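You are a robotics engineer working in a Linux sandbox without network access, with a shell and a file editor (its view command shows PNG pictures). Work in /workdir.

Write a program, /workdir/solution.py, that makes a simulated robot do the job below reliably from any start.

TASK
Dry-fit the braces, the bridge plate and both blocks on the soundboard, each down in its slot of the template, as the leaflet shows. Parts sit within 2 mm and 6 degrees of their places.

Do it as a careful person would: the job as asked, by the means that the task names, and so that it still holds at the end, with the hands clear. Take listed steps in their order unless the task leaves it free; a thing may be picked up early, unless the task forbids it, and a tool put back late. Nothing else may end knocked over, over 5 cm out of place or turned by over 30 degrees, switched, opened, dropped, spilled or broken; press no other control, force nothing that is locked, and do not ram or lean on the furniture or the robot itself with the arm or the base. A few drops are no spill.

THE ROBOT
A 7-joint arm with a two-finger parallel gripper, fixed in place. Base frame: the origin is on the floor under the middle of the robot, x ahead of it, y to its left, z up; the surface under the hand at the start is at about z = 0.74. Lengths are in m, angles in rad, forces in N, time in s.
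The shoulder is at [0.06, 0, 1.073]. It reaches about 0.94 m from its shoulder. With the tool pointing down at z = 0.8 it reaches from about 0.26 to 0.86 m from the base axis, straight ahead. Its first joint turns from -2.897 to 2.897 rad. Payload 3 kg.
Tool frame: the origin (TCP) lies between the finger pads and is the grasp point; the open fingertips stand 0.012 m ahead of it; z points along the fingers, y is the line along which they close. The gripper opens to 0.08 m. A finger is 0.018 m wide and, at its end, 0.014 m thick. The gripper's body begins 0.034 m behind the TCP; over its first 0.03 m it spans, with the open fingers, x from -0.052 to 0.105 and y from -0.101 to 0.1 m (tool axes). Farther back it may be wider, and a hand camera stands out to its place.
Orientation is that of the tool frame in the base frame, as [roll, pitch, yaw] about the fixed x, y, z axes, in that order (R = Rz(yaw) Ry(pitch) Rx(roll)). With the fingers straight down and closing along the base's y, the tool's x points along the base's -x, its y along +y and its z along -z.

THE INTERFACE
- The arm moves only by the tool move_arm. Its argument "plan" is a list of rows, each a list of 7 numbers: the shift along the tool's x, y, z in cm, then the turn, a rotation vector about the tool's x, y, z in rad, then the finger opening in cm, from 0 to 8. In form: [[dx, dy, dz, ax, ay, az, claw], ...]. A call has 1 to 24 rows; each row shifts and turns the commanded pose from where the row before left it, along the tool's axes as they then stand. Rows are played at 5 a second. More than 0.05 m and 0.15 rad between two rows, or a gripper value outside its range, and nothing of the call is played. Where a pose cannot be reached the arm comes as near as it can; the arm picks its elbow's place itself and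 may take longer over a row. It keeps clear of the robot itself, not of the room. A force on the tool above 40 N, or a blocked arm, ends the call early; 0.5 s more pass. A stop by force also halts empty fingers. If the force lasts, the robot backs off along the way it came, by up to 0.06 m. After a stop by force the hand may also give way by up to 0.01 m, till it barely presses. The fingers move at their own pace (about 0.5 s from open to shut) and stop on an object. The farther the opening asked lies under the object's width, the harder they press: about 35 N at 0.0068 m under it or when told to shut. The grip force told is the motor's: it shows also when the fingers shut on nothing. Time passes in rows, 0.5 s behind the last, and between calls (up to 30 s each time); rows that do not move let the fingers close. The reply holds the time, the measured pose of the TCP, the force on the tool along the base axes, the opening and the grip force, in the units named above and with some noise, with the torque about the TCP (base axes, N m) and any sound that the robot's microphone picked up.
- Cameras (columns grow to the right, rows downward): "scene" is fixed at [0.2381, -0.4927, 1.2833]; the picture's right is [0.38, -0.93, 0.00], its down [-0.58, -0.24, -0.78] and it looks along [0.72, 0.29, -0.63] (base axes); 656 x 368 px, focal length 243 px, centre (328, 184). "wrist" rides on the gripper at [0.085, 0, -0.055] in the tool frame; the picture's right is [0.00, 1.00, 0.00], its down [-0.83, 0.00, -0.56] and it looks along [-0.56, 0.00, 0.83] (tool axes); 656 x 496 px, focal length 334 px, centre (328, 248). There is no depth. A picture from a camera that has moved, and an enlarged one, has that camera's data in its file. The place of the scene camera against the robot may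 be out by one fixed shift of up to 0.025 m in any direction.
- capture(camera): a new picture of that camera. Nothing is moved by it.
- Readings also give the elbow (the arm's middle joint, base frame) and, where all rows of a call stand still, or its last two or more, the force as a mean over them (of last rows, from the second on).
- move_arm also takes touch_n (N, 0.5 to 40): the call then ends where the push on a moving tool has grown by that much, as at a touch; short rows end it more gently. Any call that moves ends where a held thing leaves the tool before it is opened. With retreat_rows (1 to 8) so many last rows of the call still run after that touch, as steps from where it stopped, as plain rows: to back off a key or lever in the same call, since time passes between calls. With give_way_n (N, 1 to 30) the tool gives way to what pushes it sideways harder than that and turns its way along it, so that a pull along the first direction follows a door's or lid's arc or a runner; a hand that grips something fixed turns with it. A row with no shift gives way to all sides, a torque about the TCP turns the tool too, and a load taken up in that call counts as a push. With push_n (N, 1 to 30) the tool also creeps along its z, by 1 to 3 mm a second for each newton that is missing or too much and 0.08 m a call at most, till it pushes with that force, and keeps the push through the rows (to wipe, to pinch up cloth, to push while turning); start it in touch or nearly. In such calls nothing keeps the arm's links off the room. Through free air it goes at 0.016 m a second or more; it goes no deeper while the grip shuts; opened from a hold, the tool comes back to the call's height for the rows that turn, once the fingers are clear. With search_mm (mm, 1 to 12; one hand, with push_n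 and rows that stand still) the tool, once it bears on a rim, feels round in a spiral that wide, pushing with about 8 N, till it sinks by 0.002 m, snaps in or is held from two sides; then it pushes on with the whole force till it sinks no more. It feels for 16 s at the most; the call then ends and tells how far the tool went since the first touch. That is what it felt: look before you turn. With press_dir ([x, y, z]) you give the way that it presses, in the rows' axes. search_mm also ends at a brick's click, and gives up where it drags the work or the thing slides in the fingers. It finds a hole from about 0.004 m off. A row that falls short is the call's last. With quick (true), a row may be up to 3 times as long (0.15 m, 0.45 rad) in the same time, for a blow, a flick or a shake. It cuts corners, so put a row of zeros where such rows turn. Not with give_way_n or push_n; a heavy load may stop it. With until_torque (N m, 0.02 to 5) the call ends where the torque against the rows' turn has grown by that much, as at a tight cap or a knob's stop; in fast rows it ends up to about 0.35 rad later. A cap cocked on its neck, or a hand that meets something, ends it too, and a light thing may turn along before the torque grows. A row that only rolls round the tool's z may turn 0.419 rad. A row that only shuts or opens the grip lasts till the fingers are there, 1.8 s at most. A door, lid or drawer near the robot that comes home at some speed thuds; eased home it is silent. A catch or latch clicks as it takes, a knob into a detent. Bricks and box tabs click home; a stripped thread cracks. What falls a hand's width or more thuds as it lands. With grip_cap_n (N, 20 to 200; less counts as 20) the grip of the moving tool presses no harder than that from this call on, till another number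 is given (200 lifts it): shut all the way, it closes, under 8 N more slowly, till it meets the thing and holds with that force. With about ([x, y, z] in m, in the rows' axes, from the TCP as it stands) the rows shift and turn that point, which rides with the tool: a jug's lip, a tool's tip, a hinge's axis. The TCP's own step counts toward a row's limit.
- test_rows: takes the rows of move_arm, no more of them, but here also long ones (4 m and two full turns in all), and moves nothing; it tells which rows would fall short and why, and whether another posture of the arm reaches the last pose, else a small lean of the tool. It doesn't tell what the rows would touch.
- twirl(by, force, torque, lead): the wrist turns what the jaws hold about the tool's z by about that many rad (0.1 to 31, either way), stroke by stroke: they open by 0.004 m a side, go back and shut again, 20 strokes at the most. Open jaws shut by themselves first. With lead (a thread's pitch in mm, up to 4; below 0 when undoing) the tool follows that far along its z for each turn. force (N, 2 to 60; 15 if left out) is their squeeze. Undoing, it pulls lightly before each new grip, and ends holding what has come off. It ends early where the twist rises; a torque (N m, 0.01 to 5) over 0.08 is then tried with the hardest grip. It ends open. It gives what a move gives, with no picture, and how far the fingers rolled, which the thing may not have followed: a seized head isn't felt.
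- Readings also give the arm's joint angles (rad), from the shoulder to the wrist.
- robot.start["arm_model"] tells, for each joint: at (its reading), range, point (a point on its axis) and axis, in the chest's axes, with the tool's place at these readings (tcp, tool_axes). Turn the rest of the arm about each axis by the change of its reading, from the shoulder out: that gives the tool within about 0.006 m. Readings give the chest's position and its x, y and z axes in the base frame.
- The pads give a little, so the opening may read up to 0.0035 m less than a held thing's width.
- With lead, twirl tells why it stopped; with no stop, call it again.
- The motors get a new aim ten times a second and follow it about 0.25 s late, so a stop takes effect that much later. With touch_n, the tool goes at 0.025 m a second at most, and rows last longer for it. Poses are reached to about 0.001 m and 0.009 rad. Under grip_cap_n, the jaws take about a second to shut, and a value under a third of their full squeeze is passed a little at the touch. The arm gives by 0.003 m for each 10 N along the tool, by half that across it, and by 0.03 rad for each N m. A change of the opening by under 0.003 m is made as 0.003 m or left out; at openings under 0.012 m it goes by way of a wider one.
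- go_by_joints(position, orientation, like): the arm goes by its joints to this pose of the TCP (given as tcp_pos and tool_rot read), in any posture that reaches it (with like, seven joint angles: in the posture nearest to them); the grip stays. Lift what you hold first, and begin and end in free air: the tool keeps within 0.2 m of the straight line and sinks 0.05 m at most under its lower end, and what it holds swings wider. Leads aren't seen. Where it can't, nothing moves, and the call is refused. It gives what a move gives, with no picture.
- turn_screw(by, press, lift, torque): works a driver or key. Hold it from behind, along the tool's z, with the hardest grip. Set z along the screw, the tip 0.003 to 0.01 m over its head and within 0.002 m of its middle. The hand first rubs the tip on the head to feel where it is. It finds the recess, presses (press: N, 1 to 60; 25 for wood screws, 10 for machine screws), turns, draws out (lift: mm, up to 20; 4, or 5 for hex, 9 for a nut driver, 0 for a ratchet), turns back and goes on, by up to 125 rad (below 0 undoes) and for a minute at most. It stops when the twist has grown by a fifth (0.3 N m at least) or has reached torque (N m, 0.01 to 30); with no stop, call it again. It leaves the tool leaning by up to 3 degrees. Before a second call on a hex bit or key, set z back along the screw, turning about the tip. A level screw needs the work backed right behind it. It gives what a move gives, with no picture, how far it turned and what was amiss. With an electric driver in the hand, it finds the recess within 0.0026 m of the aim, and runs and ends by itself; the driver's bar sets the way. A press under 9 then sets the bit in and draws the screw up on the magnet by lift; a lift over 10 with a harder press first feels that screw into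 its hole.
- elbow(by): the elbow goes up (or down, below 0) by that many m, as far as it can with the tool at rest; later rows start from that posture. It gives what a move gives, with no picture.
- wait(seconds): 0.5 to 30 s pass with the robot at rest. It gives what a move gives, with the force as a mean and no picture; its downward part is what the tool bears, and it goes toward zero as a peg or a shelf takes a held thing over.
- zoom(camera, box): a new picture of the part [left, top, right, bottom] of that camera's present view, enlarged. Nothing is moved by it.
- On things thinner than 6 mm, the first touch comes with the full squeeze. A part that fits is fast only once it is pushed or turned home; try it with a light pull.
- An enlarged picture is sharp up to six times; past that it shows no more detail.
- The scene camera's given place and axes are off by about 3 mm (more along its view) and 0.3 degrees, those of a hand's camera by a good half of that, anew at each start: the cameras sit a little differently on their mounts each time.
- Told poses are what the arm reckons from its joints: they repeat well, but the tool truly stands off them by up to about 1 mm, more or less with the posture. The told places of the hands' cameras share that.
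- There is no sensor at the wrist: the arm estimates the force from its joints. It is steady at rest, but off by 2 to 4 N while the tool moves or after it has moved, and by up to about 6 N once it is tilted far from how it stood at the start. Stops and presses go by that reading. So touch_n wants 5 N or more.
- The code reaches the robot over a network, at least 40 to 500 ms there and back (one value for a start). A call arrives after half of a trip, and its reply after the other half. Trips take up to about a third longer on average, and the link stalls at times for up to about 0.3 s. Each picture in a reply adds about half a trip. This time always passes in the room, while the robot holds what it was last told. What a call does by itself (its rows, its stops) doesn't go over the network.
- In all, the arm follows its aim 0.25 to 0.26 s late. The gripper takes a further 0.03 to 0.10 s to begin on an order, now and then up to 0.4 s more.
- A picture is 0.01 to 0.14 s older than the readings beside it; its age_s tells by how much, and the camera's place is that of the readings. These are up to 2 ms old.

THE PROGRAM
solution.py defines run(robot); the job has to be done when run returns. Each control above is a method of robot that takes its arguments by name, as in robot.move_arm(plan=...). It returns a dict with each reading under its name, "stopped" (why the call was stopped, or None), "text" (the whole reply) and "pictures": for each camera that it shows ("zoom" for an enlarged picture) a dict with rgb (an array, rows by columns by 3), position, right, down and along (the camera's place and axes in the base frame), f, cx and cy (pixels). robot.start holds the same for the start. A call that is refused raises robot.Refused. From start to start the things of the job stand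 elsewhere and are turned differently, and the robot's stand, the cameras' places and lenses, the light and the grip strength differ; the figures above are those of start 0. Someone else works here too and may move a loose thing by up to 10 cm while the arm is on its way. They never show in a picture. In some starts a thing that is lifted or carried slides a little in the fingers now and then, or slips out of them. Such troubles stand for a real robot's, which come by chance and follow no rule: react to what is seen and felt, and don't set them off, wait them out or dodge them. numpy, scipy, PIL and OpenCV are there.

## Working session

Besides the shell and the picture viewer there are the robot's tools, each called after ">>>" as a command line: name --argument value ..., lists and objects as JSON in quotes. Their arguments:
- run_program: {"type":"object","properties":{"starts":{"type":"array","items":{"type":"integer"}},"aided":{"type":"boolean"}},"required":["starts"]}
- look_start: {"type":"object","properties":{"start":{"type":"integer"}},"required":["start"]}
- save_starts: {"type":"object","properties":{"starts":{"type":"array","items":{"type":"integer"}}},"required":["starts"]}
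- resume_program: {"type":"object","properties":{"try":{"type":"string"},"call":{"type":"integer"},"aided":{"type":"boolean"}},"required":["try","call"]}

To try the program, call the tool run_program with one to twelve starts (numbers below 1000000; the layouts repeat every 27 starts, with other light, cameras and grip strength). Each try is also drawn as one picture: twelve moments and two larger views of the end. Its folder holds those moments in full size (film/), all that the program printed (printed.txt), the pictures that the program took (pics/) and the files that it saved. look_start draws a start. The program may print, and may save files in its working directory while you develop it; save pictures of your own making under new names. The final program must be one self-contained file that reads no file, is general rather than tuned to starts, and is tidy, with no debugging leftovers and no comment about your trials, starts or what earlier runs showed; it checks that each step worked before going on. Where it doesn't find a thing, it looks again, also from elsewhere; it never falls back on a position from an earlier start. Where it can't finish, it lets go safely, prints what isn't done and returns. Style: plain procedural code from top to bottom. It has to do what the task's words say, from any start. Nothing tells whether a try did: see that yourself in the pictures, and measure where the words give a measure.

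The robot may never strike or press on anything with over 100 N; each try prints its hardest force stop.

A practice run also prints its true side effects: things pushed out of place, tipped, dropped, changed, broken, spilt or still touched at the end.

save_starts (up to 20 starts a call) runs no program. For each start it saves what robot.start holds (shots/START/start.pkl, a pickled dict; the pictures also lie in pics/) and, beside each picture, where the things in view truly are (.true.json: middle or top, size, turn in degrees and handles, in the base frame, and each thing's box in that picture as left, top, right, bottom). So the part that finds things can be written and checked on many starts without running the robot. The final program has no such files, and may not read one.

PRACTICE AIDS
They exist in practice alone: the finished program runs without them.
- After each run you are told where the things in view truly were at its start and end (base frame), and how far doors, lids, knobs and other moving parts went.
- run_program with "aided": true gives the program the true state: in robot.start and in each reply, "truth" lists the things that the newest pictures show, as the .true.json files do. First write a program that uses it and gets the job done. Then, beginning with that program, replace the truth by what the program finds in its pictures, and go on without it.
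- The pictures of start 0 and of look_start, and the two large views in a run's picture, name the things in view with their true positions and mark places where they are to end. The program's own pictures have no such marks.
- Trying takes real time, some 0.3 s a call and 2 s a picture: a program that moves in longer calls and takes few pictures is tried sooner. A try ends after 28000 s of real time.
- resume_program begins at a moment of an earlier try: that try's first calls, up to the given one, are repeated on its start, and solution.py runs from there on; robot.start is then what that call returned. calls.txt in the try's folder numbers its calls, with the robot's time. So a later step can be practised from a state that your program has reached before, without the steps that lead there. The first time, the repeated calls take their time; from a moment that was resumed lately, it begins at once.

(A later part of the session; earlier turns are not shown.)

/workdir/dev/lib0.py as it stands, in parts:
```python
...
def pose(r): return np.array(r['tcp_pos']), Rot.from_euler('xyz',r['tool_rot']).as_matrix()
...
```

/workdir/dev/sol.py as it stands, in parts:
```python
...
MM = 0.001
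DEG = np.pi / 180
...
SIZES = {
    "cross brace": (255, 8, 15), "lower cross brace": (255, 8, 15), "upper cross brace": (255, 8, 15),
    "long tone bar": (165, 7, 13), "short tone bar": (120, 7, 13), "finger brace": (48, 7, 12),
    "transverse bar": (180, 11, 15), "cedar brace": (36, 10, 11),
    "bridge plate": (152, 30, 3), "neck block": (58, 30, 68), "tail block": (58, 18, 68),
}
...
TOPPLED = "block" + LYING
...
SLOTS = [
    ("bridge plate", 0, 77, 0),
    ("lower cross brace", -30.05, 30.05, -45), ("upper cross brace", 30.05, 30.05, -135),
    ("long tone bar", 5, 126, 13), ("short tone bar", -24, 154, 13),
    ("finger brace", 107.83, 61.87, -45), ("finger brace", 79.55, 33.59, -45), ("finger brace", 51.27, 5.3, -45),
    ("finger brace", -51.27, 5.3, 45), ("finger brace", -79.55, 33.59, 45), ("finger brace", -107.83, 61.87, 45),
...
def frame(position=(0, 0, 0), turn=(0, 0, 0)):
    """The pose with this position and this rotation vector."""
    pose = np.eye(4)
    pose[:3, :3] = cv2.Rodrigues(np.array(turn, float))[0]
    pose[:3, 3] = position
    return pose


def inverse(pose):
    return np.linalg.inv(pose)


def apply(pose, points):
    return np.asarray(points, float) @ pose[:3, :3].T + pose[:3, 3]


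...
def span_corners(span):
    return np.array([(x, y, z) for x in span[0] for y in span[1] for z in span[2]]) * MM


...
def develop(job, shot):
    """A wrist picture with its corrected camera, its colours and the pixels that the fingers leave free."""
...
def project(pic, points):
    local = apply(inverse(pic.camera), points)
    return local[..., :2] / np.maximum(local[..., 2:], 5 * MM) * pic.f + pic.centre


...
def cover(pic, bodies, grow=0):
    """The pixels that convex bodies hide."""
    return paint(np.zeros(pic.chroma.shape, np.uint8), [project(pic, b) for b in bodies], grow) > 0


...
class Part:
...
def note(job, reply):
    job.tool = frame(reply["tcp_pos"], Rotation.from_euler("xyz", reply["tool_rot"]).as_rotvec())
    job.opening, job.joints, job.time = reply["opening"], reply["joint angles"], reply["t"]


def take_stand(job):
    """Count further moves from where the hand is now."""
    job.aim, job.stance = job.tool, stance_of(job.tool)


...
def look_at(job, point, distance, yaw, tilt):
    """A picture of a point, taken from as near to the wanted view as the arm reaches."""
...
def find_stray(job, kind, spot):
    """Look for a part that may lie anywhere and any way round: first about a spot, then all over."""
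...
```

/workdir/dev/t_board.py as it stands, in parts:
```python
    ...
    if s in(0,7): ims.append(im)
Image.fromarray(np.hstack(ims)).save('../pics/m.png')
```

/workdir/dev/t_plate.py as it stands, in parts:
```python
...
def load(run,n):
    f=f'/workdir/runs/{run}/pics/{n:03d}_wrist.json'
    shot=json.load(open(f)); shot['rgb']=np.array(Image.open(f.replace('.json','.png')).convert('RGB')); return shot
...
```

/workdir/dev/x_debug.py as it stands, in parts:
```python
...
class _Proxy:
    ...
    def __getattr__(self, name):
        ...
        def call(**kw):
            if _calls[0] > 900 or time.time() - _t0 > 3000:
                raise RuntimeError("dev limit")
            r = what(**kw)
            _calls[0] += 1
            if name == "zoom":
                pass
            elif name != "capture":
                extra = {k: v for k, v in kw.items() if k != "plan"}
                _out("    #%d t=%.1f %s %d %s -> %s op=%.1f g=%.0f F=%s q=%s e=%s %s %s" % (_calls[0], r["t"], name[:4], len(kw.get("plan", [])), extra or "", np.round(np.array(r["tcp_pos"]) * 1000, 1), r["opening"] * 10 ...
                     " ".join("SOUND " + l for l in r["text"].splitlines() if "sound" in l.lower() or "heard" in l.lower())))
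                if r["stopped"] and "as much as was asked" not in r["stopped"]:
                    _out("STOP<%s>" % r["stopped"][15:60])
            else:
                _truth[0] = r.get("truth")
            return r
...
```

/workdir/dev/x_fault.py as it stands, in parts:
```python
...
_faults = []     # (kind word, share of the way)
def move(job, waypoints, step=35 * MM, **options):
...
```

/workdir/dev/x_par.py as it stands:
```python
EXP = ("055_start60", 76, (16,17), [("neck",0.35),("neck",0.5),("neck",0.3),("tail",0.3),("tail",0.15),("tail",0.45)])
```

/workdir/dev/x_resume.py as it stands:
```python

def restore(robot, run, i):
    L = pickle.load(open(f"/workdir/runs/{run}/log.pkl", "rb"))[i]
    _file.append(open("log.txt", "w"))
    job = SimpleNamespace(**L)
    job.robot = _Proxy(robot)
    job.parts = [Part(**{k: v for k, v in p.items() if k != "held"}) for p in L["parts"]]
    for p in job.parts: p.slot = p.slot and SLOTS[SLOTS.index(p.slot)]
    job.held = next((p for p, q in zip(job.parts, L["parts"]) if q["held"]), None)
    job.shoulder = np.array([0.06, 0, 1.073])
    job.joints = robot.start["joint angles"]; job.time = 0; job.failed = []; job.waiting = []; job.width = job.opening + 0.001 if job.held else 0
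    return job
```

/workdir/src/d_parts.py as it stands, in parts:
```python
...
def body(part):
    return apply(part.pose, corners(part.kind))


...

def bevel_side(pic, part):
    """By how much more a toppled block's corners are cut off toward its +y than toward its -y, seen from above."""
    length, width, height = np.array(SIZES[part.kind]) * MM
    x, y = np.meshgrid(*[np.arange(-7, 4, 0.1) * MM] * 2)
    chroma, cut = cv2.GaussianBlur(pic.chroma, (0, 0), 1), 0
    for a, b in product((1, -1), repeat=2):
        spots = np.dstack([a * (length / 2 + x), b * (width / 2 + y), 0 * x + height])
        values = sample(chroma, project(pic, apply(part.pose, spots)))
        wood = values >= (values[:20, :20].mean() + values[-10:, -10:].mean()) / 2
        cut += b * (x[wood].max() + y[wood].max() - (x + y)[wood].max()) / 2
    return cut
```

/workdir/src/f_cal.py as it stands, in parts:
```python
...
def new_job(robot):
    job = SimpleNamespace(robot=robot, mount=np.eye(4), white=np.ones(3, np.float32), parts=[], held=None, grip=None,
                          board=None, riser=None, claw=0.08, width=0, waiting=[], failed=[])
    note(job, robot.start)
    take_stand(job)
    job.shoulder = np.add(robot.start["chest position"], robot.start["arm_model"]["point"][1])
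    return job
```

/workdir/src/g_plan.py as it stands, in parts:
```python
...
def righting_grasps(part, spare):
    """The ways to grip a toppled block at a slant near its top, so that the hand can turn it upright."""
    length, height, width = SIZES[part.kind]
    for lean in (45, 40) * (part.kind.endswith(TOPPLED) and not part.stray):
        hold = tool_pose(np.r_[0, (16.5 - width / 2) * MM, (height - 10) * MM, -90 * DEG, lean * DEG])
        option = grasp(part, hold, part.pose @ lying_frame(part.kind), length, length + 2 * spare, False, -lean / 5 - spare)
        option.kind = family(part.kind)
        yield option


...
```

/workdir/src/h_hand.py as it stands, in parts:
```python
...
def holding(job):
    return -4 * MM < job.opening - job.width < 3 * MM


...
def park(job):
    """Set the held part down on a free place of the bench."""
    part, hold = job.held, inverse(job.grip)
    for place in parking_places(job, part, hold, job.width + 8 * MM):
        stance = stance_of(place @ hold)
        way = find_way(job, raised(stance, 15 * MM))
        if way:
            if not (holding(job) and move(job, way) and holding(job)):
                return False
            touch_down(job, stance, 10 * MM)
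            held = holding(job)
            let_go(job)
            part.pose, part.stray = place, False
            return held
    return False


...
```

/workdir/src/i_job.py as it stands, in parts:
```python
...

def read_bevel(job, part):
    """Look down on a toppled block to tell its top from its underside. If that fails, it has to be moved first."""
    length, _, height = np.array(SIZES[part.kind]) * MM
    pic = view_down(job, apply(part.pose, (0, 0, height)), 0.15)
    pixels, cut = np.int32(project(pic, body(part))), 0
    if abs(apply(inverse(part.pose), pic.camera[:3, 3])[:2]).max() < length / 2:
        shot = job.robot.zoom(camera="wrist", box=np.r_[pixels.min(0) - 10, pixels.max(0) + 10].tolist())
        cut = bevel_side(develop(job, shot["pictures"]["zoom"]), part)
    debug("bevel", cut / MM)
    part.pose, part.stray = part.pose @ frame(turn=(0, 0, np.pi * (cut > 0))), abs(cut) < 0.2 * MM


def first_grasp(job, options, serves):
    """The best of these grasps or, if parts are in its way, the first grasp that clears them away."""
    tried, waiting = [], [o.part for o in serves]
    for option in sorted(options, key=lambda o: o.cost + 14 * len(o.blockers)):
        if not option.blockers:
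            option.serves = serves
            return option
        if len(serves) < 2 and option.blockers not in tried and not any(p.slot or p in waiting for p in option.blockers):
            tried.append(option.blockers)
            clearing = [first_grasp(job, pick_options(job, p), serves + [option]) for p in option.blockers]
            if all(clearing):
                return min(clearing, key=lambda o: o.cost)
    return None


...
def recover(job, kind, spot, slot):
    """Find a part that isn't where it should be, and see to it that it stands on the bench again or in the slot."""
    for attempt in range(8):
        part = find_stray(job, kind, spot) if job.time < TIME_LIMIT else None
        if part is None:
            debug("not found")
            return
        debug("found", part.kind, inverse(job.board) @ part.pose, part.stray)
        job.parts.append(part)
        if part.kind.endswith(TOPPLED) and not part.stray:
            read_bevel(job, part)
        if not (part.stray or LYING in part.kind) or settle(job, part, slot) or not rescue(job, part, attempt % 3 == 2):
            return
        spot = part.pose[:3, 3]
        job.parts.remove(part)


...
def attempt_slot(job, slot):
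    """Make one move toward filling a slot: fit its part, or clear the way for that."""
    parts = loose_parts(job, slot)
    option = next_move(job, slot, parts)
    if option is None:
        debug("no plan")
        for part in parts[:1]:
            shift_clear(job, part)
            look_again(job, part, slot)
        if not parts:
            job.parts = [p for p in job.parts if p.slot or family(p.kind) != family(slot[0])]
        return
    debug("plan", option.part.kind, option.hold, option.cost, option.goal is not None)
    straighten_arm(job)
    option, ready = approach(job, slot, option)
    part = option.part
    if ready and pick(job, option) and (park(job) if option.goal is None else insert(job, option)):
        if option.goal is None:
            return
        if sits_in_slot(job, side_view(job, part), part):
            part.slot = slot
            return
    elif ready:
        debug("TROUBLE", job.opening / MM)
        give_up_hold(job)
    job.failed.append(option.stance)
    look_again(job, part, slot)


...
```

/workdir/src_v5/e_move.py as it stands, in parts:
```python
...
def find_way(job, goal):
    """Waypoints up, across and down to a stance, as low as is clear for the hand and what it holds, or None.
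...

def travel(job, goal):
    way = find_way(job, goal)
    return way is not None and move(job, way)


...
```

>>> resume_program --try "055_start60" --call 372 --aided true

```text
start 60: the program ran to its end; ended at 2762 s after 901 calls; force stops 0; side effects: none; picture: runs/062_start60/film.png
truly, at the start (base frame, m): lower cross brace middle [0.566, 0.201, 0.748], turned -5.0 degrees; upper cross brace middle [0.607, 0.243, 0.747], turned 3.0 degrees; transverse bar middle [0.607, 0.284, 0.747], turned -4.0 degrees; long tone bar middle [0.613, 0.347, 0.746], turned 1.0 degrees; short tone bar middle [0.673, 0.389, 0.746], turned -4.0 degrees; finger brace middle [0.505, -0.318, 0.746], turned -22.0 degrees; finger brace middle [0.656, -0.336, 0.746], turned 16.0 degrees; finger brace middle [0.437, -0.3, 0.746], turned -18.0 degrees; finger brace middle [0.637, -0.397, 0.746], turned -5.0 degrees; finger brace middle [0.551, -0.376, 0.746], turned -5.0 degrees; finger brace middle [0.626, -0.452, 0.746], turned 14.0 degrees; cedar brace middle [0.519, -0.5, 0.745], turned -28.0 degrees; cedar brace middle [0.512, -0.457, 0.745], turned 36.0 degrees; cedar brace middle [0.445, -0.47, 0.745], turned 7.0 degrees; cedar brace middle [0.652, -0.536, 0.745], turned -7.0 degrees; neck block middle [0.782, -0.342, 0.774], turned -77.0 degrees
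truly, at the end (base frame, m): lower cross brace middle [0.635, -0.055, 0.768], turned -45.0 degrees; upper cross brace middle [0.695, -0.055, 0.768], turned -135.0 degrees; transverse bar middle [0.666, -0.207, 0.768], turned 0.0 degrees; long tone bar middle [0.67, 0.042, 0.767], turned 13.0 degrees; short tone bar middle [0.641, 0.069, 0.767], turned 13.0 degrees; finger brace middle [0.557, -0.023, 0.767], turned 45.0 degrees; finger brace middle [0.613, -0.08, 0.767], turned 46.0 degrees; finger brace middle [0.585, -0.052, 0.767], turned 45.0 degrees; finger brace middle [0.744, -0.051, 0.767], turned -45.0 degrees; finger brace middle [0.716, -0.08, 0.767], turned -45.0 degrees; finger brace middle [0.773, -0.023, 0.767], turned -45.0 degrees; cedar brace middle [0.717, -0.176, 0.766], turned -90.0 degrees; cedar brace middle [0.613, -0.176, 0.766], turned 90.0 degrees; cedar brace middle [0.608, -0.238, 0.766], turned 0.0 degrees; neck block middle [0.665, -0.257, 0.795], turned 90.0 degrees; tail block middle [0.544, -0.446, 0.749], turned 52.0 degrees
True
Traceback (most recent call last):
  File "solution.py", line 1643, in run
    print(fill(job, SLOTS[s]))
          ~~~~^^^^^^^^^^^^^^^
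  File "solution.py", line 1494, in fill
    attempt_slot(job, slot)
    ~~~~~~~~~~~~^^^^^^^^^^^
  File "solution.py", line 1456, in attempt_slot
    parts = loose_parts(job, slot)
  File "solution.py", line 1440, in loose_parts
    recover(job, family(kind), job.board[:3, 3], slot)
    ~~~~~~~^^^^^^^^^^^^^^^^^^^^^^^^^^^^^^^^^^^^^^^^^^^
  File "solution.py", line 1389, in recover
    part = find_stray(job, kind, spot) if job.time < TIME_LIMIT else None
           ~~~~~~~~~~^^^^^^^^^^^^^^^^^
  File "solution.py", line 1632, in find_stray
    p = _find_stray(job, kind, spot)
  File "solution.py", line 1356, in find_stray
    pic = survey_view(job, view) if view else view_down(job, spot, 0.28)
                                              ~~~~~~~~~^^^^^^^^^^^^^^^^^
  File "solution.py", line 1301, in view_down
    return look_at(job, point, distance, np.arctan2(point[1], point[0]), 0)
  File "solution.py", line 803, in look_at
    return snap(job)
  File "solution.py", line 1556, in snap
    pic = _snap(job)
  File "solution.py", line 232, in snap
    return develop(job, job.robot.capture(camera="wrist")["pictures"]["wrist"])
                        ~~~~~~~~~~~~~~~~~^^^^^^^^^^^^^^^^
  File "solution.py", line 1574, in call
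    raise RuntimeError("dev limit")
RuntimeError: dev limit
```

```bash
cd /workdir; grep -v "^    #\|  stray\|  pic\|^held\|^board\|^down" runs/062_start60/log.txt | cut -c1-200
```

```text
slot ('neck block', 0, -172, 0)
plan neck block [0.0 -0.0 52.0 | -180.0 0.0 0.0] 0.26 True
FAULT neck block 0.35
TROUBLE 0.00
TRUTH neck b T(neck [-1 -2] z-21/-21 t0) [('neck block', 0), ('tail block', 0)]
found neck block [-63.2 -301.7 -21.0 | 0.0 0.0 155.8] False
plan neck block [0.0 -0.0 52.0 | -180.0 0.0 0.0] 0.14 True
FAULT neck block 0.50
TROUBLE 0.00
TRUTH neck b T(neck [-1 -2] z-21/-21 t0) [('neck block', 0), ('tail block', 0)]
found neck block [-34.6 -243.5 -21.0 | 0.0 -0.0 166.7] False
plan neck block [0.0 -0.0 52.0 | -180.0 0.0 0.0] 0.08 True
FAULT neck block 0.30
TROUBLE 0.00
TRUTH neck b T(neck [-1 -1] z-21/-21 t0) [('neck block', 0), ('tail block', 0)]
found neck block [-32.8 -242.1 -21.0 | 0.0 0.0 167.2] False
plan neck block [-0.0 0.0 52.0 | 0.0 180.0 0.0] 0.97 True
seated neck b T(neck [1 1] z0/0 t0) [0.0 -0.4 -0.1 | 0.0 -0.0 0.1] 0.46 0.57 1.00
slot ('tail block', 0, 207, 0)
plan tail block [-11.2 0.0 53.1 | 0.0 172.0 0.0] 1.62 True
FAULT tail block 0.30
TROUBLE 0.00
TRUTH tail b T(tail [1 2] z-21/-21 t90) [('neck block', 0), ('tail block', 90)]
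found tail block on its side [70.9 -289.3 -21.0 | -0.0 -0.0 -15.7] False
bevel 0.00
TRUTH tail b T(tail [ 0 -3] z-21/-21 t90) [('neck block', 0), ('tail block', 90)]
found tail block on its side [-0.0 -321.0 -21.0 | -0.0 0.0 134.9] False
bevel 0.00
TRUTH tail b T(tail [0 2] z-21/-21 t90) [('neck block', 0), ('tail block', 90)]
found tail block on its side [-32.1 -360.6 -21.0 | -0.0 0.0 -45.1] False
bevel 0.00
TRUTH tail b T(tail [0 3] z-21/-21 t90) [('neck block', 0), ('tail block', 90)]
found tail block on its side [-18.0 -374.0 -21.0 | -0.0 0.0 -44.9] False
bevel 0.00
TRUTH tail b T(tail [ 0 -2] z-21/-21 t90) [('neck block', 0), ('tail block', 90)]
found tail block on its side [-31.0 -359.2 -21.0 | 0.0 0.0 135.1] False
bevel 0.00
TRUTH tail b T(tail [0 3] z-21/-21 t90) [('neck block', 0), ('tail block', 90)]
found tail block on its side [-31.3 -360.7 -21.0 | -0.0 0.0 -44.9] False
bevel 0.00
TRUTH tail b T(tail [0 2] z-21/-21 t90) [('neck block', 0), ('tail block', 90)]
found tail block on its side [-16.9 -376.6 -21.0 | -0.0 0.0 -45.0] False
bevel 0.00
TRUTH tail b T(tail [ 0 -2] z-21/-21 t90) [('neck block', 0), ('tail block', 90)]
found tail block on its side [-31.5 -359.4 -21.0 | 0.0 0.0 134.9] False
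bevel 0.00
TRUTH tail b T(tail [-1 -2] z-21/-21 t90) [('neck block', 0), ('tail block', 90)]
found tail block on its side [-31.4 -360.1 -21.0 | 0.0 0.0 134.9] False
bevel 0.00
TRUTH tail b T(tail [ 0 -2] z-21/-21 t90) [('neck block', 0), ('tail block', 90)]
found tail block on its side [-31.7 -360.8 -21.0 | 0.0 0.0 134.5] False
bevel 0.00
TRUTH tail b T(tail [0 2] z-21/-21 t90) [('neck block', 0), ('tail block', 90)]
found tail block on its side [-31.1 -360.6 -21.0 | -0.0 0.0 -45.1] False
bevel 0.00
TRUTH tail b T(tail [0 2] z-21/-21 t90) [('neck block', 0), ('tail block', 90)]
found tail block on its side [-17.9 -375.0 -21.0 | -0.0 0.0 -45.2] False
bevel 0.00
TRUTH tail b T(tail [0 2] z-21/-21 t90) [('neck block', 0), ('tail block', 90)]
found tail block on its side [-31.1 -359.8 -21.0 | -0.0 0.0 -44.7] False
bevel 0.00
TRUTH tail b T(tail [0 2] z-21/-21 t90) [('neck block', 0), ('tail block', 90)]
found tail block on its side [-31.3 -360.6 -21.0 | -0.0 0.0 -44.7] False
bevel 0.00
TRUTH tail b T(tail [0 2] z-21/-21 t90) [('neck block', 0), ('tail block', 90)]
found tail block on its side [-20.5 -372.8 -21.0 | -0.0 0.0 -44.8] False
bevel 0.00
TRUTH tail b T(tail [0 2] z-21/-21 t90) [('neck block', 0), ('tail block', 90)]
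found tail block on its side [-31.6 -360.2 -21.0 | -0.0 0.0 -45.5] False
bevel 0.00
no plan
TRUTH tail b T(tail [ 0 -3] z-21/-21 t90) [('neck block', 0), ('tail block', 90)]
found tail block on its side [-30.5 -360.8 -21.0 | 0.0 0.0 134.8] False
bevel 0.00
TRUTH tail b T(tail [0 2] z-21/-21 t90) [('neck block', 0), ('tail block', 90)]
found tail block on its side [-30.8 -360.6 -21.0 | -0.0 0.0 -45.2] False
bevel 0.00
TRUTH tail b T(tail [ 0 -2] z-21/-21 t90) [('neck block', 0), ('tail block', 90)]
found tail block on its side [-31.8 -359.8 -21.0 | 0.0 0.0 135.2] False
bevel 0.00
TRUTH tail b T(tail [ 0 -2] z-21/-21 t90) [('neck block', 0), ('tail block', 90)]
found tail block on its side [-47.5 -344.2 -21.0 | 0.0 0.0 134.8] False
bevel 0.00
TRUTH tail b T(tail [ 0 -2] z-21/-21 t90) [('neck block', 0), ('tail block', 90)]
found tail block on its side [-61.1 -360.3 -21.0 | 0.0 0.0 134.8] False
bevel 0.00
TRUTH tail b T(tail [ 0 -2] z-21/-21 t90) [('neck block', 0), ('tail block', 90)]
found tail block on its side [-60.6 -360.4 -21.0 | 0.0 0.0 135.3] False
bevel 0.00
TRUTH tail b T(tail [ 0 -2] z-21/-21 t90) [('neck block', 0), ('tail block', 90)]
found tail block on its side [-77.6 -344.1 -21.0 | -0.0 0.0 135.2] False
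bevel 0.00
TRUTH tail b T(tail [0 2] z-21/-21 t90) [('neck block', 0), ('tail block', 90)]
found tail block on its side [-91.1 -360.5 -21.0 | -0.0 0.0 -44.8] False
bevel 0.00
no plan
TRUTH tail b T(tail [ 0 -2] z-21/-21 t90) [('neck block', 0), ('tail block', 90)]
found tail block on its side [-91.3 -359.5 -21.0 | -0.0 0.0 134.4] False
bevel 0.00
TRUTH tail b T(tail [0 3] z-21/-21 t90) [('neck block', 0), ('tail block', 90)]
found tail block on its side [-91.1 -361.0 -21.0 | -0.0 0.0 -45.3] False
bevel 0.00
TRUTH tail b T(tail [ 0 -2] z-21/-21 t90) [('neck block', 0), ('tail block', 90)]
found tail block on its side [-90.7 -360.5 -21.0 | -0.0 0.0 134.7] False
bevel 0.00
TRUTH tail b T(tail [-1 -2] z-21/-21 t90) [('neck block', 0), ('tail block', 90)]
found tail block on its side [-108.3 -343.9 -21.0 | -0.0 0.0 134.2] False
bevel 0.00
TRUTH tail b T(tail [ 0 -2] z-21/-21 t90) [('neck block', 0), ('tail block', 90)]
found tail block on its side [-120.5 -360.4 -21.0 | -0.0 0.0 135.2] False
bevel 0.00
TRUTH tail b T(tail [0 2] z-21/-21 t90) [('neck block', 0), ('tail block', 90)]
found tail block on its side [-120.8 -360.6 -21.0 | -0.0 -0.0 -45.0] False
bevel 0.00
TRUTH tail b T(tail [ 0 -2] z-21/-21 t90) [('neck block', 0), ('tail block', 90)]
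found tail block on its side [-105.6 -375.5 -21.0 | 0.0 0.0 135.1] False
bevel 0.00
TRUTH tail b T(tail [ 0 -1] z-21/-21 t90) [('neck block', 0), ('tail block', 90)]
found tail block on its side [-121.1 -359.8 -21.0 | -0.0 0.0 134.7] False
bevel 0.00
no plan
TRUTH tail b T(tail [0 2] z-21/-21 t90) [('neck block', 0), ('tail block', 90)]
found tail block on its side [-121.9 -360.8 -21.0 | -0.0 -0.0 -45.4] False
bevel 0.00
TRUTH tail b T(tail [ 1 -2] z-21/-21 t90) [('neck block', 0), ('tail block', 90)]
found tail block on its side [-120.2 -359.8 -21.0 | -0.0 0.0 134.6] False
bevel 0.00
TRUTH tail b T(tail [ 0 -1] z-21/-21 t90) [('neck block', 0), ('tail block', 90)]
found tail block on its side [-121.3 -362.1 -21.0 | 0.0 0.0 135.0] False
bevel 0.00
TRUTH tail b T(tail [0 2] z-21/-21 t90) [('neck block', 0), ('tail block', 90)]
found tail block on its side [-130.1 -352.4 -21.0 | -0.0 -0.0 -45.1] False
bevel 0.00
TRUTH tail b T(tail [ 0 -1] z-21/-21 t90) [('neck block', 0), ('tail block', 90)]
found tail block on its side [-120.9 -360.9 -21.0 | -0.0 0.0 134.9] False
bevel 0.00
TRUTH tail b T(tail [0 1] z-21/-21 t90) [('neck block', 0), ('tail block', 90)]
found tail block on its side [-121.1 -361.3 -21.0 | -0.0 -0.0 -45.1] False
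bevel 0.00
TRUTH tail b T(tail [ 0 -2] z-21/-21 t90) [('neck block', 0), ('tail block', 90)]
found tail block on its side [-107.3 -375.3 -21.0 | 0.0 0.0 134.9] False
bevel 0.00
TRUTH tail b T(tail [0 1] z-21/-21 t90) [('neck block', 0), ('tail block', 90)]
found tail block on its side [-121.4 -360.7 -21.0 | -0.0 -0.0 -45.1] False
bevel 0.00
no plan
TRUTH tail b T(tail [-1  2] z-21/-21 t90) [('neck block', 0), ('tail block', 90)]
found tail block on its side [-122.2 -361.0 -21.0 | -0.0 -0.0 -45.1] False
bevel 0.00
TRUTH tail b T(tail [ 0 -2] z-21/-21 t90) [('neck block', 0), ('tail block', 90)]
found tail block on its side [-121.2 -360.4 -21.0 | -0.0 0.0 134.8] False
bevel 0.00
```

```bash
cd /workdir; python3 - <<'E'
p='/workdir/src/d_parts.py'
s=open(p).read()
s=s[:s.index("def bevel_side")]+'''def bevel_side(pic, part):
    """By how much the corners of a toppled block's outline are cut off more toward its +y than toward its -y."""
    length, width, height = SIZES[part.kind]
    sharp = span_corners([(-length / 2, length / 2), (-width / 2, width / 2), (0, height)])
    pixels, scale = project(pic, apply(part.pose, sharp)), pic.f / np.linalg.norm(pic.camera[:3, 3] - part.pose[:3, 3])
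    hull = cv2.convexHull(pixels.astype(np.float32), returnPoints=False).ravel()
    sides = pixels[np.roll(hull, -1)] - pixels[hull]
    normals = sides[:, ::-1] * (1, -1) / np.linalg.norm(sides, axis=1, keepdims=True)
    chroma, cut = cv2.GaussianBlur(pic.chroma, (0, 0), 1), 0
    wood = np.argwhere(chroma > np.median(chroma[cover(pic, [body(part)])]) / 2)[:, ::-1]
    for corner, one, other in zip(hull, normals, np.roll(normals, 1, 0)):
        near = wood[np.linalg.norm(wood - pixels[corner], axis=1) < 6 * MM * scale]
        cut += np.sign(sharp[corner, 1]) * ((near @ np.c_[one, other, one + other]).max(0) @ (1, 1, -1)) if len(near) else 0
    return cut / scale
'''
open(p,'w').write(s)
E
grep -n "bevel" -B8 runs/062_start60/log.txt | sed -n 1,12p | cut -c1-150; cat > dev/x_exp3.py <<'E'

def run(robot):
    job = restore(robot, "060_start60", 19); note(job, robot.start); take_stand(job)
    part = find_stray(job, "tail block", np.array([0.73, -0.38, 0.74])); job.parts.append(part)
    out = []
    for k, (yaw, tilt, dist) in enumerate([(-25, 0, 0.15), (0, 40, 0.16), (-90, 0, 0.16), (60, 45, 0.16), (90, 0, 0.15), (180, 0, 0.15), (-70, 30, 0.2)]):
        pic = look_at(job, apply(part.pose, (0, 0, 0.009)), dist, yaw * DEG, tilt * DEG)
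        px = np.int32(project(pic, body(part)))
        r = robot.zoom(camera="wrist", box=np.r_[px.min(0) - 10, px.max(0) + 10].tolist())
        z = develop(job, r["pictures"]["zoom"])
        print(np.round(apply(inverse(part.pose), z.camera[:3, 3]) / MM), z.f, round(bevel_side(z, part) / MM, 2))
        out.append((z, part.kind, part.pose))
    pickle.dump(out, open("zooms.pkl", "wb"))
E
python3 dev/build.py dev/x_debug.py dev/x_resume.py dev/x_exp3.py
```

```text
107-  stray tail block on its side 0 [70.9 -289.3 -21.0 | -0.0 -0.0 -15.7] 1.00 1.00
108-  stray tail block on its side 0 [70.9 -289.3 -20.9 | -0.2 -0.0 -15.8] 1.00 1.00
109-  stray tail block on its side 0 [71.1 -289.0 -21.0 | -0.0 0.0 164.3] 1.00 1.00
110-  stray tail block on its side 0 [71.3 -289.1 -20.7 | -0.6 0.2 164.3] 1.00 1.00
111-TRUTH tail b T(tail [1 2] z-21/-21 t90) [('neck block', 0), ('tail block', 90)]
112-found tail block on its side [70.9 -289.3 -21.0 | -0.0 -0.0 -15.7] False
113-    #75 t=1021.8 move 3  -> [ 735.5 -375.5  826.9] op=79.8 g=0 F=[ 1. -2. -0.] q=[-0.3  1.1 -0.3  1.1  0.3  1.  -0.2] e=[ 35 -12 115]  
114-  pic 16
115:bevel 0.00
--
147-  stray tail block on its side 0 [-0.0 -321.0 -21.0 | -0.0 0.0 134.9] 1.00 1.00
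148-  stray tail block on its side 0 [-0.0 -321.0 -20.8 | -0.2 0.3 134.9] 1.00 1.00
1532 lines
```

>>> resume_program --try "060_start60" --call 474 --aided true

```text
start 60: the program ran to its end; ended at 1117 s after 26 calls; force stops 0; side effects: none; picture: runs/063_start60/film.png
truly, at the start (base frame, m): lower cross brace middle [0.566, 0.201, 0.748], turned -5.0 degrees; upper cross brace middle [0.607, 0.243, 0.747], turned 3.0 degrees; transverse bar middle [0.607, 0.284, 0.747], turned -4.0 degrees; long tone bar middle [0.613, 0.347, 0.746], turned 1.0 degrees; short tone bar middle [0.673, 0.389, 0.746], turned -4.0 degrees; finger brace middle [0.505, -0.318, 0.746], turned -22.0 degrees; finger brace middle [0.656, -0.336, 0.746], turned 16.0 degrees; finger brace middle [0.437, -0.3, 0.746], turned -18.0 degrees; finger brace middle [0.637, -0.397, 0.746], turned -5.0 degrees; finger brace middle [0.551, -0.376, 0.746], turned -5.0 degrees; finger brace middle [0.626, -0.452, 0.746], turned 14.0 degrees; cedar brace middle [0.519, -0.5, 0.745], turned -28.0 degrees; cedar brace middle [0.512, -0.457, 0.745], turned 36.0 degrees; cedar brace middle [0.445, -0.47, 0.745], turned 7.0 degrees; cedar brace middle [0.652, -0.536, 0.745], turned -7.0 degrees; neck block middle [0.782, -0.342, 0.774], turned -77.0 degrees
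truly, at the end (base frame, m): lower cross brace middle [0.635, -0.055, 0.768], turned -45.0 degrees; upper cross brace middle [0.695, -0.055, 0.768], turned -135.0 degrees; transverse bar middle [0.666, -0.207, 0.768], turned 0.0 degrees; long tone bar middle [0.67, 0.042, 0.767], turned 13.0 degrees; short tone bar middle [0.641, 0.069, 0.767], turned 13.0 degrees; finger brace middle [0.557, -0.023, 0.767], turned 45.0 degrees; finger brace middle [0.613, -0.08, 0.767], turned 46.0 degrees; finger brace middle [0.585, -0.052, 0.767], turned 45.0 degrees; finger brace middle [0.744, -0.051, 0.767], turned -45.0 degrees; finger brace middle [0.716, -0.08, 0.767], turned -45.0 degrees; finger brace middle [0.773, -0.023, 0.767], turned -45.0 degrees; cedar brace middle [0.717, -0.176, 0.766], turned -90.0 degrees; cedar brace middle [0.613, -0.176, 0.766], turned 90.0 degrees; cedar brace middle [0.722, -0.237, 0.766], turned 0.0 degrees; cedar brace middle [0.608, -0.238, 0.766], turned 0.0 degrees; neck block middle [0.665, -0.257, 0.795], turned -89.0 degrees
[-63.  59. 134.] 813.1 2.57
[-99.  32. 133.] 999.2 3.69
[ 18.  61. 158.] 877.6 2.27
[-85. -76. 123.] 931.9 3.06
[-17. -56. 149.] 817.1 2.01
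[ 41. -41. 149.] 767.9 0.85
[ -5. 101. 184.] 1228.7 1.8
```

```bash
cd /workdir/dev; cat > a.py <<'E'
from sol import *
import pickle
out=pickle.load(open('../runs/063_start60/zooms.pkl','rb'))
ims=[]
for pic,kind,pose in out:
    part=Part(kind,pose)
    length, width, height = SIZES[part.kind]
    sharp = span_corners([(-length / 2, length / 2), (-width / 2, width / 2), (0, height)])
    pixels, scale = project(pic, apply(part.pose, sharp)), pic.f / np.linalg.norm(pic.camera[:3, 3] - part.pose[:3, 3])
    hull = cv2.convexHull(pixels.astype(np.float32), returnPoints=False).ravel()
    sides = pixels[np.roll(hull, -1)] - pixels[hull]
    normals = sides[:, ::-1] * (1, -1) / np.linalg.norm(sides, axis=1, keepdims=True)
    chroma, cut = cv2.GaussianBlur(pic.chroma, (0, 0), 1), 0
    m=chroma > np.median(chroma[cover(pic, [body(part)])]) / 2
    wood = np.argwhere(m)[:, ::-1]
    im=np.uint8(np.clip(pic.rgb[...,::-1],0,255)).copy()
    cs,_=cv2.findContours(np.uint8(m),cv2.RETR_LIST,cv2.CHAIN_APPROX_NONE); cv2.drawContours(im,cs,-1,(0,255,0),1)
    r=[]
    for corner, one, other in zip(hull, normals, np.roll(normals, 1, 0)):
        near = wood[np.linalg.norm(wood - pixels[corner], axis=1) < 6 * MM * scale]
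        d=((near @ np.c_[one, other, one + other]).max(0) @ (1, 1, -1))/scale/MM
        r.append((int(np.sign(sharp[corner,1])),round(d,2)))
        cv2.putText(im,"%+d %.1f"%r[-1],tuple(np.int32(np.clip(pixels[corner],20,(540,480)))),0,0.9,(255,255,255),2)
    print([(a,float(b)) for a,b in r]); ims.append(im)
cv2.imwrite('../pics/m.png',cv2.resize(np.vstack([np.hstack(ims[:3]),np.hstack(ims[4:7])]),None,fx=0.7,fy=0.7,interpolation=cv2.INTER_AREA))
E
python3 a.py
```

```text
[(1, 2.49), (-1, 0.35), (-1, 0.34), (-1, 0.12), (1, 0.73), (1, 0.15)]
[(1, 3.6), (-1, 0.49), (-1, 0.29), (-1, 0.26), (1, 1.1), (1, 0.03)]
[(-1, 0.6), (-1, 0.55), (1, 0.59), (1, 0.56), (1, 2.13), (1, 0.13)]
[(1, 0.82), (1, 3.68), (-1, 0.72), (-1, 0.17), (-1, 0.75), (1, 0.2)]
[(1, 0.51), (1, 2.65), (-1, 0.62), (-1, 0.09), (-1, 0.41), (-1, 0.02)]
[(-1, 1.02), (1, 0.64), (1, 2.86), (1, 0.0), (-1, 1.48), (-1, 0.15)]
[(1, 0.1), (-1, 0.48), (-1, 0.4), (1, 0.14), (1, 0.55), (1, 1.9)]
```

View /workdir/pics/m.png

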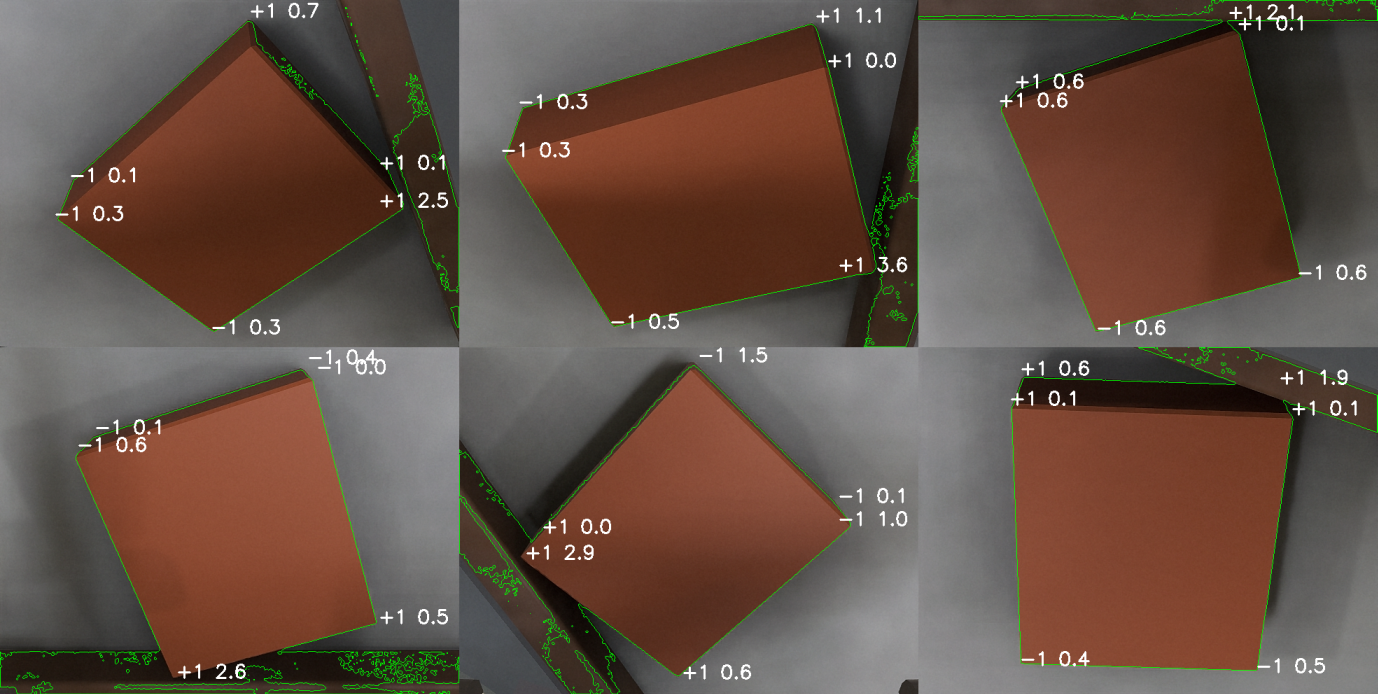

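```bash
cd /workdir/dev; cat > a.py <<'E'
from sol import *
import pickle
out=pickle.load(open('../runs/063_start60/zooms.pkl','rb'))
rows=[]
for pic,kind,pose in [out[i] for i in (1,3,5,6)]:
    length, width, height = np.array(SIZES[kind])*MM
    im=np.uint8(255*np.clip(pic.rgb[...,::-1]/160,0,1)**0.8)
    row=[]
    for b in (1,-1):
        for a in (1,-1):
            c=project(pic,apply(pose,[(a*length/2,b*width/2,height)]))[0]
            t=cv2.resize(cv2.getRectSubPix(im,(80,60),tuple(map(float,c))),None,fx=4,fy=4,interpolation=cv2.INTER_CUBIC)
            cv2.putText(t,"y%+d x%+d"%(b,a),(5,20),0,0.6,(255,255,255),1); row.append(t)
    rows.append(np.hstack(row))
cv2.imwrite('../pics/m.png',np.vstack(rows))
E
python3 a.py
```

```text
(no output)
```

View /workdir/pics/m.png

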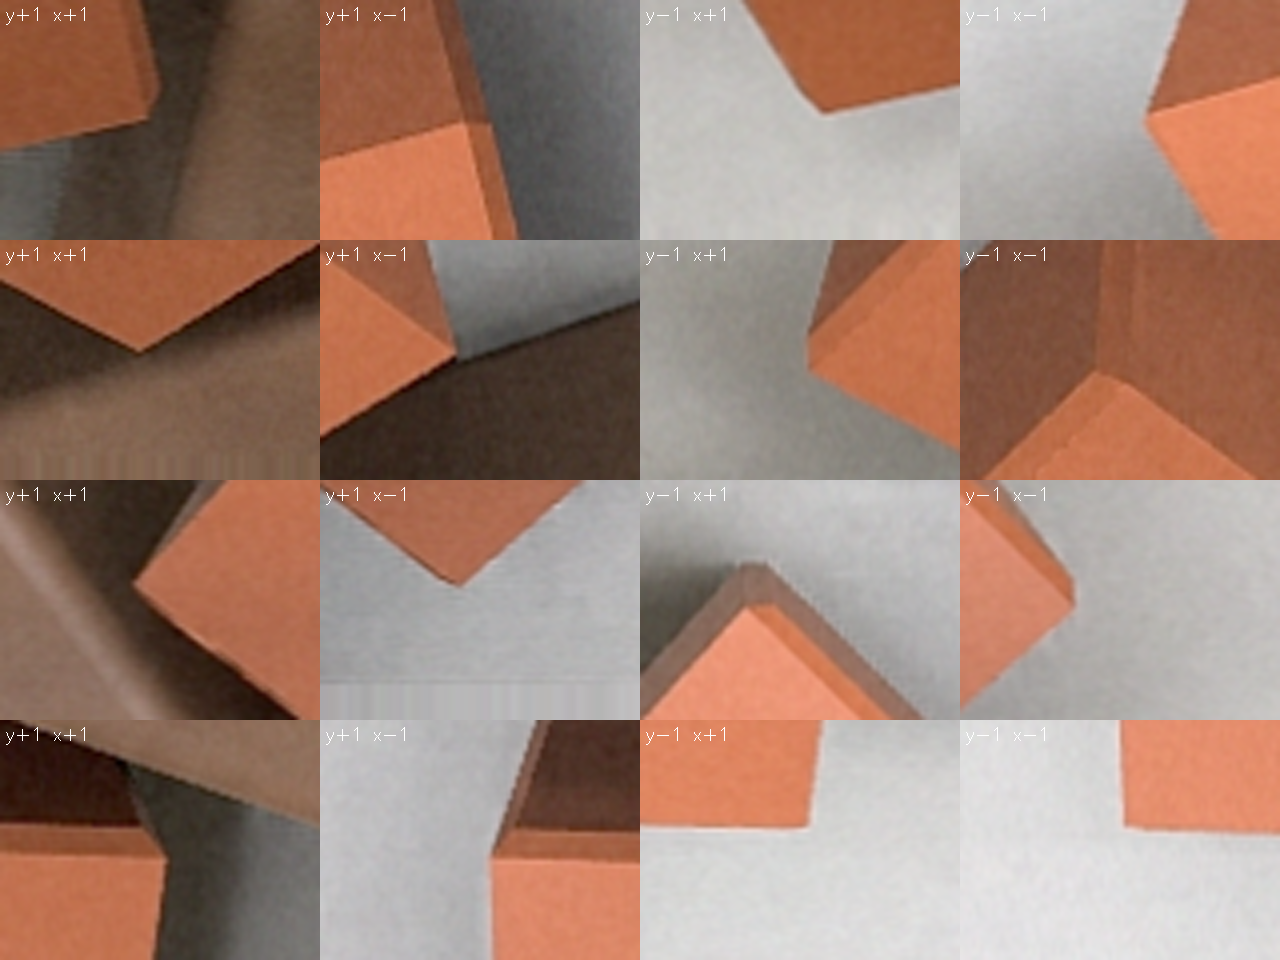

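```bash
cd /workdir; python3 - <<'E'
p='/workdir/src/i_job.py'
s=open(p).read()
s=s[:s.index("def read_bevel")]+s[s.index("def first_grasp"):]
s=s.replace('''        job.parts.append(part)
        if part.kind.endswith(TOPPLED) and not part.stray:
            read_bevel(job, part)
''','''        # A block's ends look alike: one that has toppled is taken to have its underside toward where it stood.
        if part.kind.endswith(TOPPLED) and apply(inverse(part.pose), job.stood_at)[1] < 0:
            part.pose = part.pose @ frame(turn=(0, 0, np.pi))
        job.parts.append(part)
''')
s=s.replace('''        spot = part.pose[:3, 3]
        job.parts.remove(part)
''','''        if part.kind.endswith(TOPPLED):
            job.stood_at = apply(part.pose, (0, 1, 0))
        spot = part.pose[:3, 3]
        job.parts.remove(part)
''')
s=s.replace('''    part = option.part
    if ready and pick''','''    part, job.stood_at = option.part, option.part.pose[:3, 3]
    if ready and pick''')
open(p,'w').write(s)
p='/workdir/src/d_parts.py'
s=open(p).read()
s=s[:s.index("\n\ndef bevel_side")]
open(p,'w').write(s)
p='/workdir/src/f_cal.py'
s=open(p).read()
s=s.replace("failed=[])","failed=[], stood_at=np.zeros(3))")
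open(p,'w').write(s)
p='/workdir/src/g_plan.py'
s=open(p).read()
s=s.replace("for lean in (45, 40) * (part.kind.endswith(TOPPLED) and not part.stray):","for lean in (45, 40) * part.kind.endswith(TOPPLED):")
open(p,'w').write(s)
p='/workdir/src/e_move.py'
s=open(p).read()
s=s.replace('''def travel(job, goal):
    way = find_way(job, goal)
    return way is not None and move(job, way)
''','''def pace(job):
    """The length of a row in free air. Blocks are tall and go slowly, so that they land upright if they fall."""
    return (18 if job.held and "block" in job.held.kind else 35) * MM


def travel(job, goal):
    way = find_way(job, goal)
    return way is not None and move(job, way, pace(job))
''')
open(p,'w').write(s)
p='/workdir/src/h_hand.py'
s=open(p).read()
s=s.replace("if not (holding(job) and move(job, way) and holding(job)):","if not (holding(job) and move(job, way, pace(job)) and holding(job)):")
open(p,'w').write(s)
p='/workdir/dev/x_resume.py'
s=open(p).read()
s=s.replace("job.waiting = [];","job.waiting = []; job.stood_at = np.zeros(3);")
open(p,'w').write(s)
E
tail -5 src/d_parts.py; grep -n stood_at src/*
cat > dev/x_rand.py <<'E'

_run2 = run
def run(robot):
    rng = np.random.default_rng(int(abs(robot.start["tcp_pos"][0]) * 1e4 + robot.start["pictures"]["wrist"]["rgb"].sum()) % 100000)
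    kinds = [s[0] for s in SLOTS]
    for i in sorted(rng.choice(18, NFAULT, replace=False)):
        _faults.append((kinds[i], rng.uniform(*SHARE)))
    print([(k, round(s, 2)) for k, s in _faults])
    _run2(robot)
E
echo 'NFAULT, SHARE = 4, (0.15, 0.7)' > dev/x_par.py; sed -i 's/_calls\[0\] > 900/_calls[0] > 1100/' dev/x_debug.py; python3 dev/build.py dev/x_debug.py dev/x_par.py dev/x_fault.py dev/x_rand.py; cat dev/sm.py
```

```text
            spots = [(end * NOTCH_AT + x * MM, y, z) for x in (-1.5, 0, 1.5, -14, -10, 10, 14)]
            values = sample(colour, project(pic, apply(part.pose, spots)))
            left[kind, end] = values[:3].mean() / max(np.median(values[3:]), 1)
    first, second = sorted(left, key=left.get)[:2]
    return first if left[first] < 0.55 and left[second] > left[first] + 0.25 else None
src/f_cal.py:61:                          board=None, riser=None, claw=0.08, width=0, waiting=[], failed=[], stood_at=np.zeros(3))
src/i_job.py:105:        if part.kind.endswith(TOPPLED) and apply(inverse(part.pose), job.stood_at)[1] < 0:
src/i_job.py:111:            job.stood_at = apply(part.pose, (0, 1, 0))
src/i_job.py:182:    part, job.stood_at = option.part, option.part.pose[:3, 3]
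1512 lines
"""Compact summary of a try: slots with anything unusual in full, the rest as one figure."""
import sys,re,glob
for run in sys.argv[2:]:
  for d in sorted(glob.glob(f'/workdir/runs/{run}')):
    L=[l.rstrip() for l in open(d+'/log.txt') if not l.startswith(('    #','board','  stray'))]
    L=[l for l in L if not l.startswith('STOP<3: it sank')]
    t=' '.join(L).replace('  pic ','p')
    t=re.sub(r'-0\.0\b','0',t); t=re.sub(r'\b0\.0\b','0',t)
    parts=t.split('slot (')[1:]
    ok=[];print('==',d.split('/')[-1])
    for i,p in enumerate(parts):
        if p.startswith("'end"):
            bad=re.findall(r'seated (\w+\s?\w*) +T\(([^)]*)\)',p)
            bad=sorted({b for b in bad if not re.search(r'z0/[01] t[01]$',b[1].replace('-0','0'))})
            print('  end bad:',bad, p[-12:]); continue
        odd=re.search('TROUBLE|FAILED|no plan|not conf|found|STOP|replanned|CRASH',p) or p.count('feel')>1 or p.count('held')>1
        m=re.findall(r'seated .*?T\(([^)]*)\) \[[^\]]*\] ([\d.]+) ([\d.]+) ([\d.]+)',p)
        if odd or not m or float(m[-1][1])>1.4 or not re.search(r'z0/[01] t[01]$',m[-1][0].replace('-0','0')):
            print('  %d ('%i+re.sub(r'plan (\w+) \w* ?\w* ?\[([-\d.]+) [^|]*\| ([^\]]*)\]',r'plan \1[\2|\3]',p)[:int(sys.argv[1])])
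        else: ok.append(m[-1][1])
    print('  ok',' '.join(ok))
```

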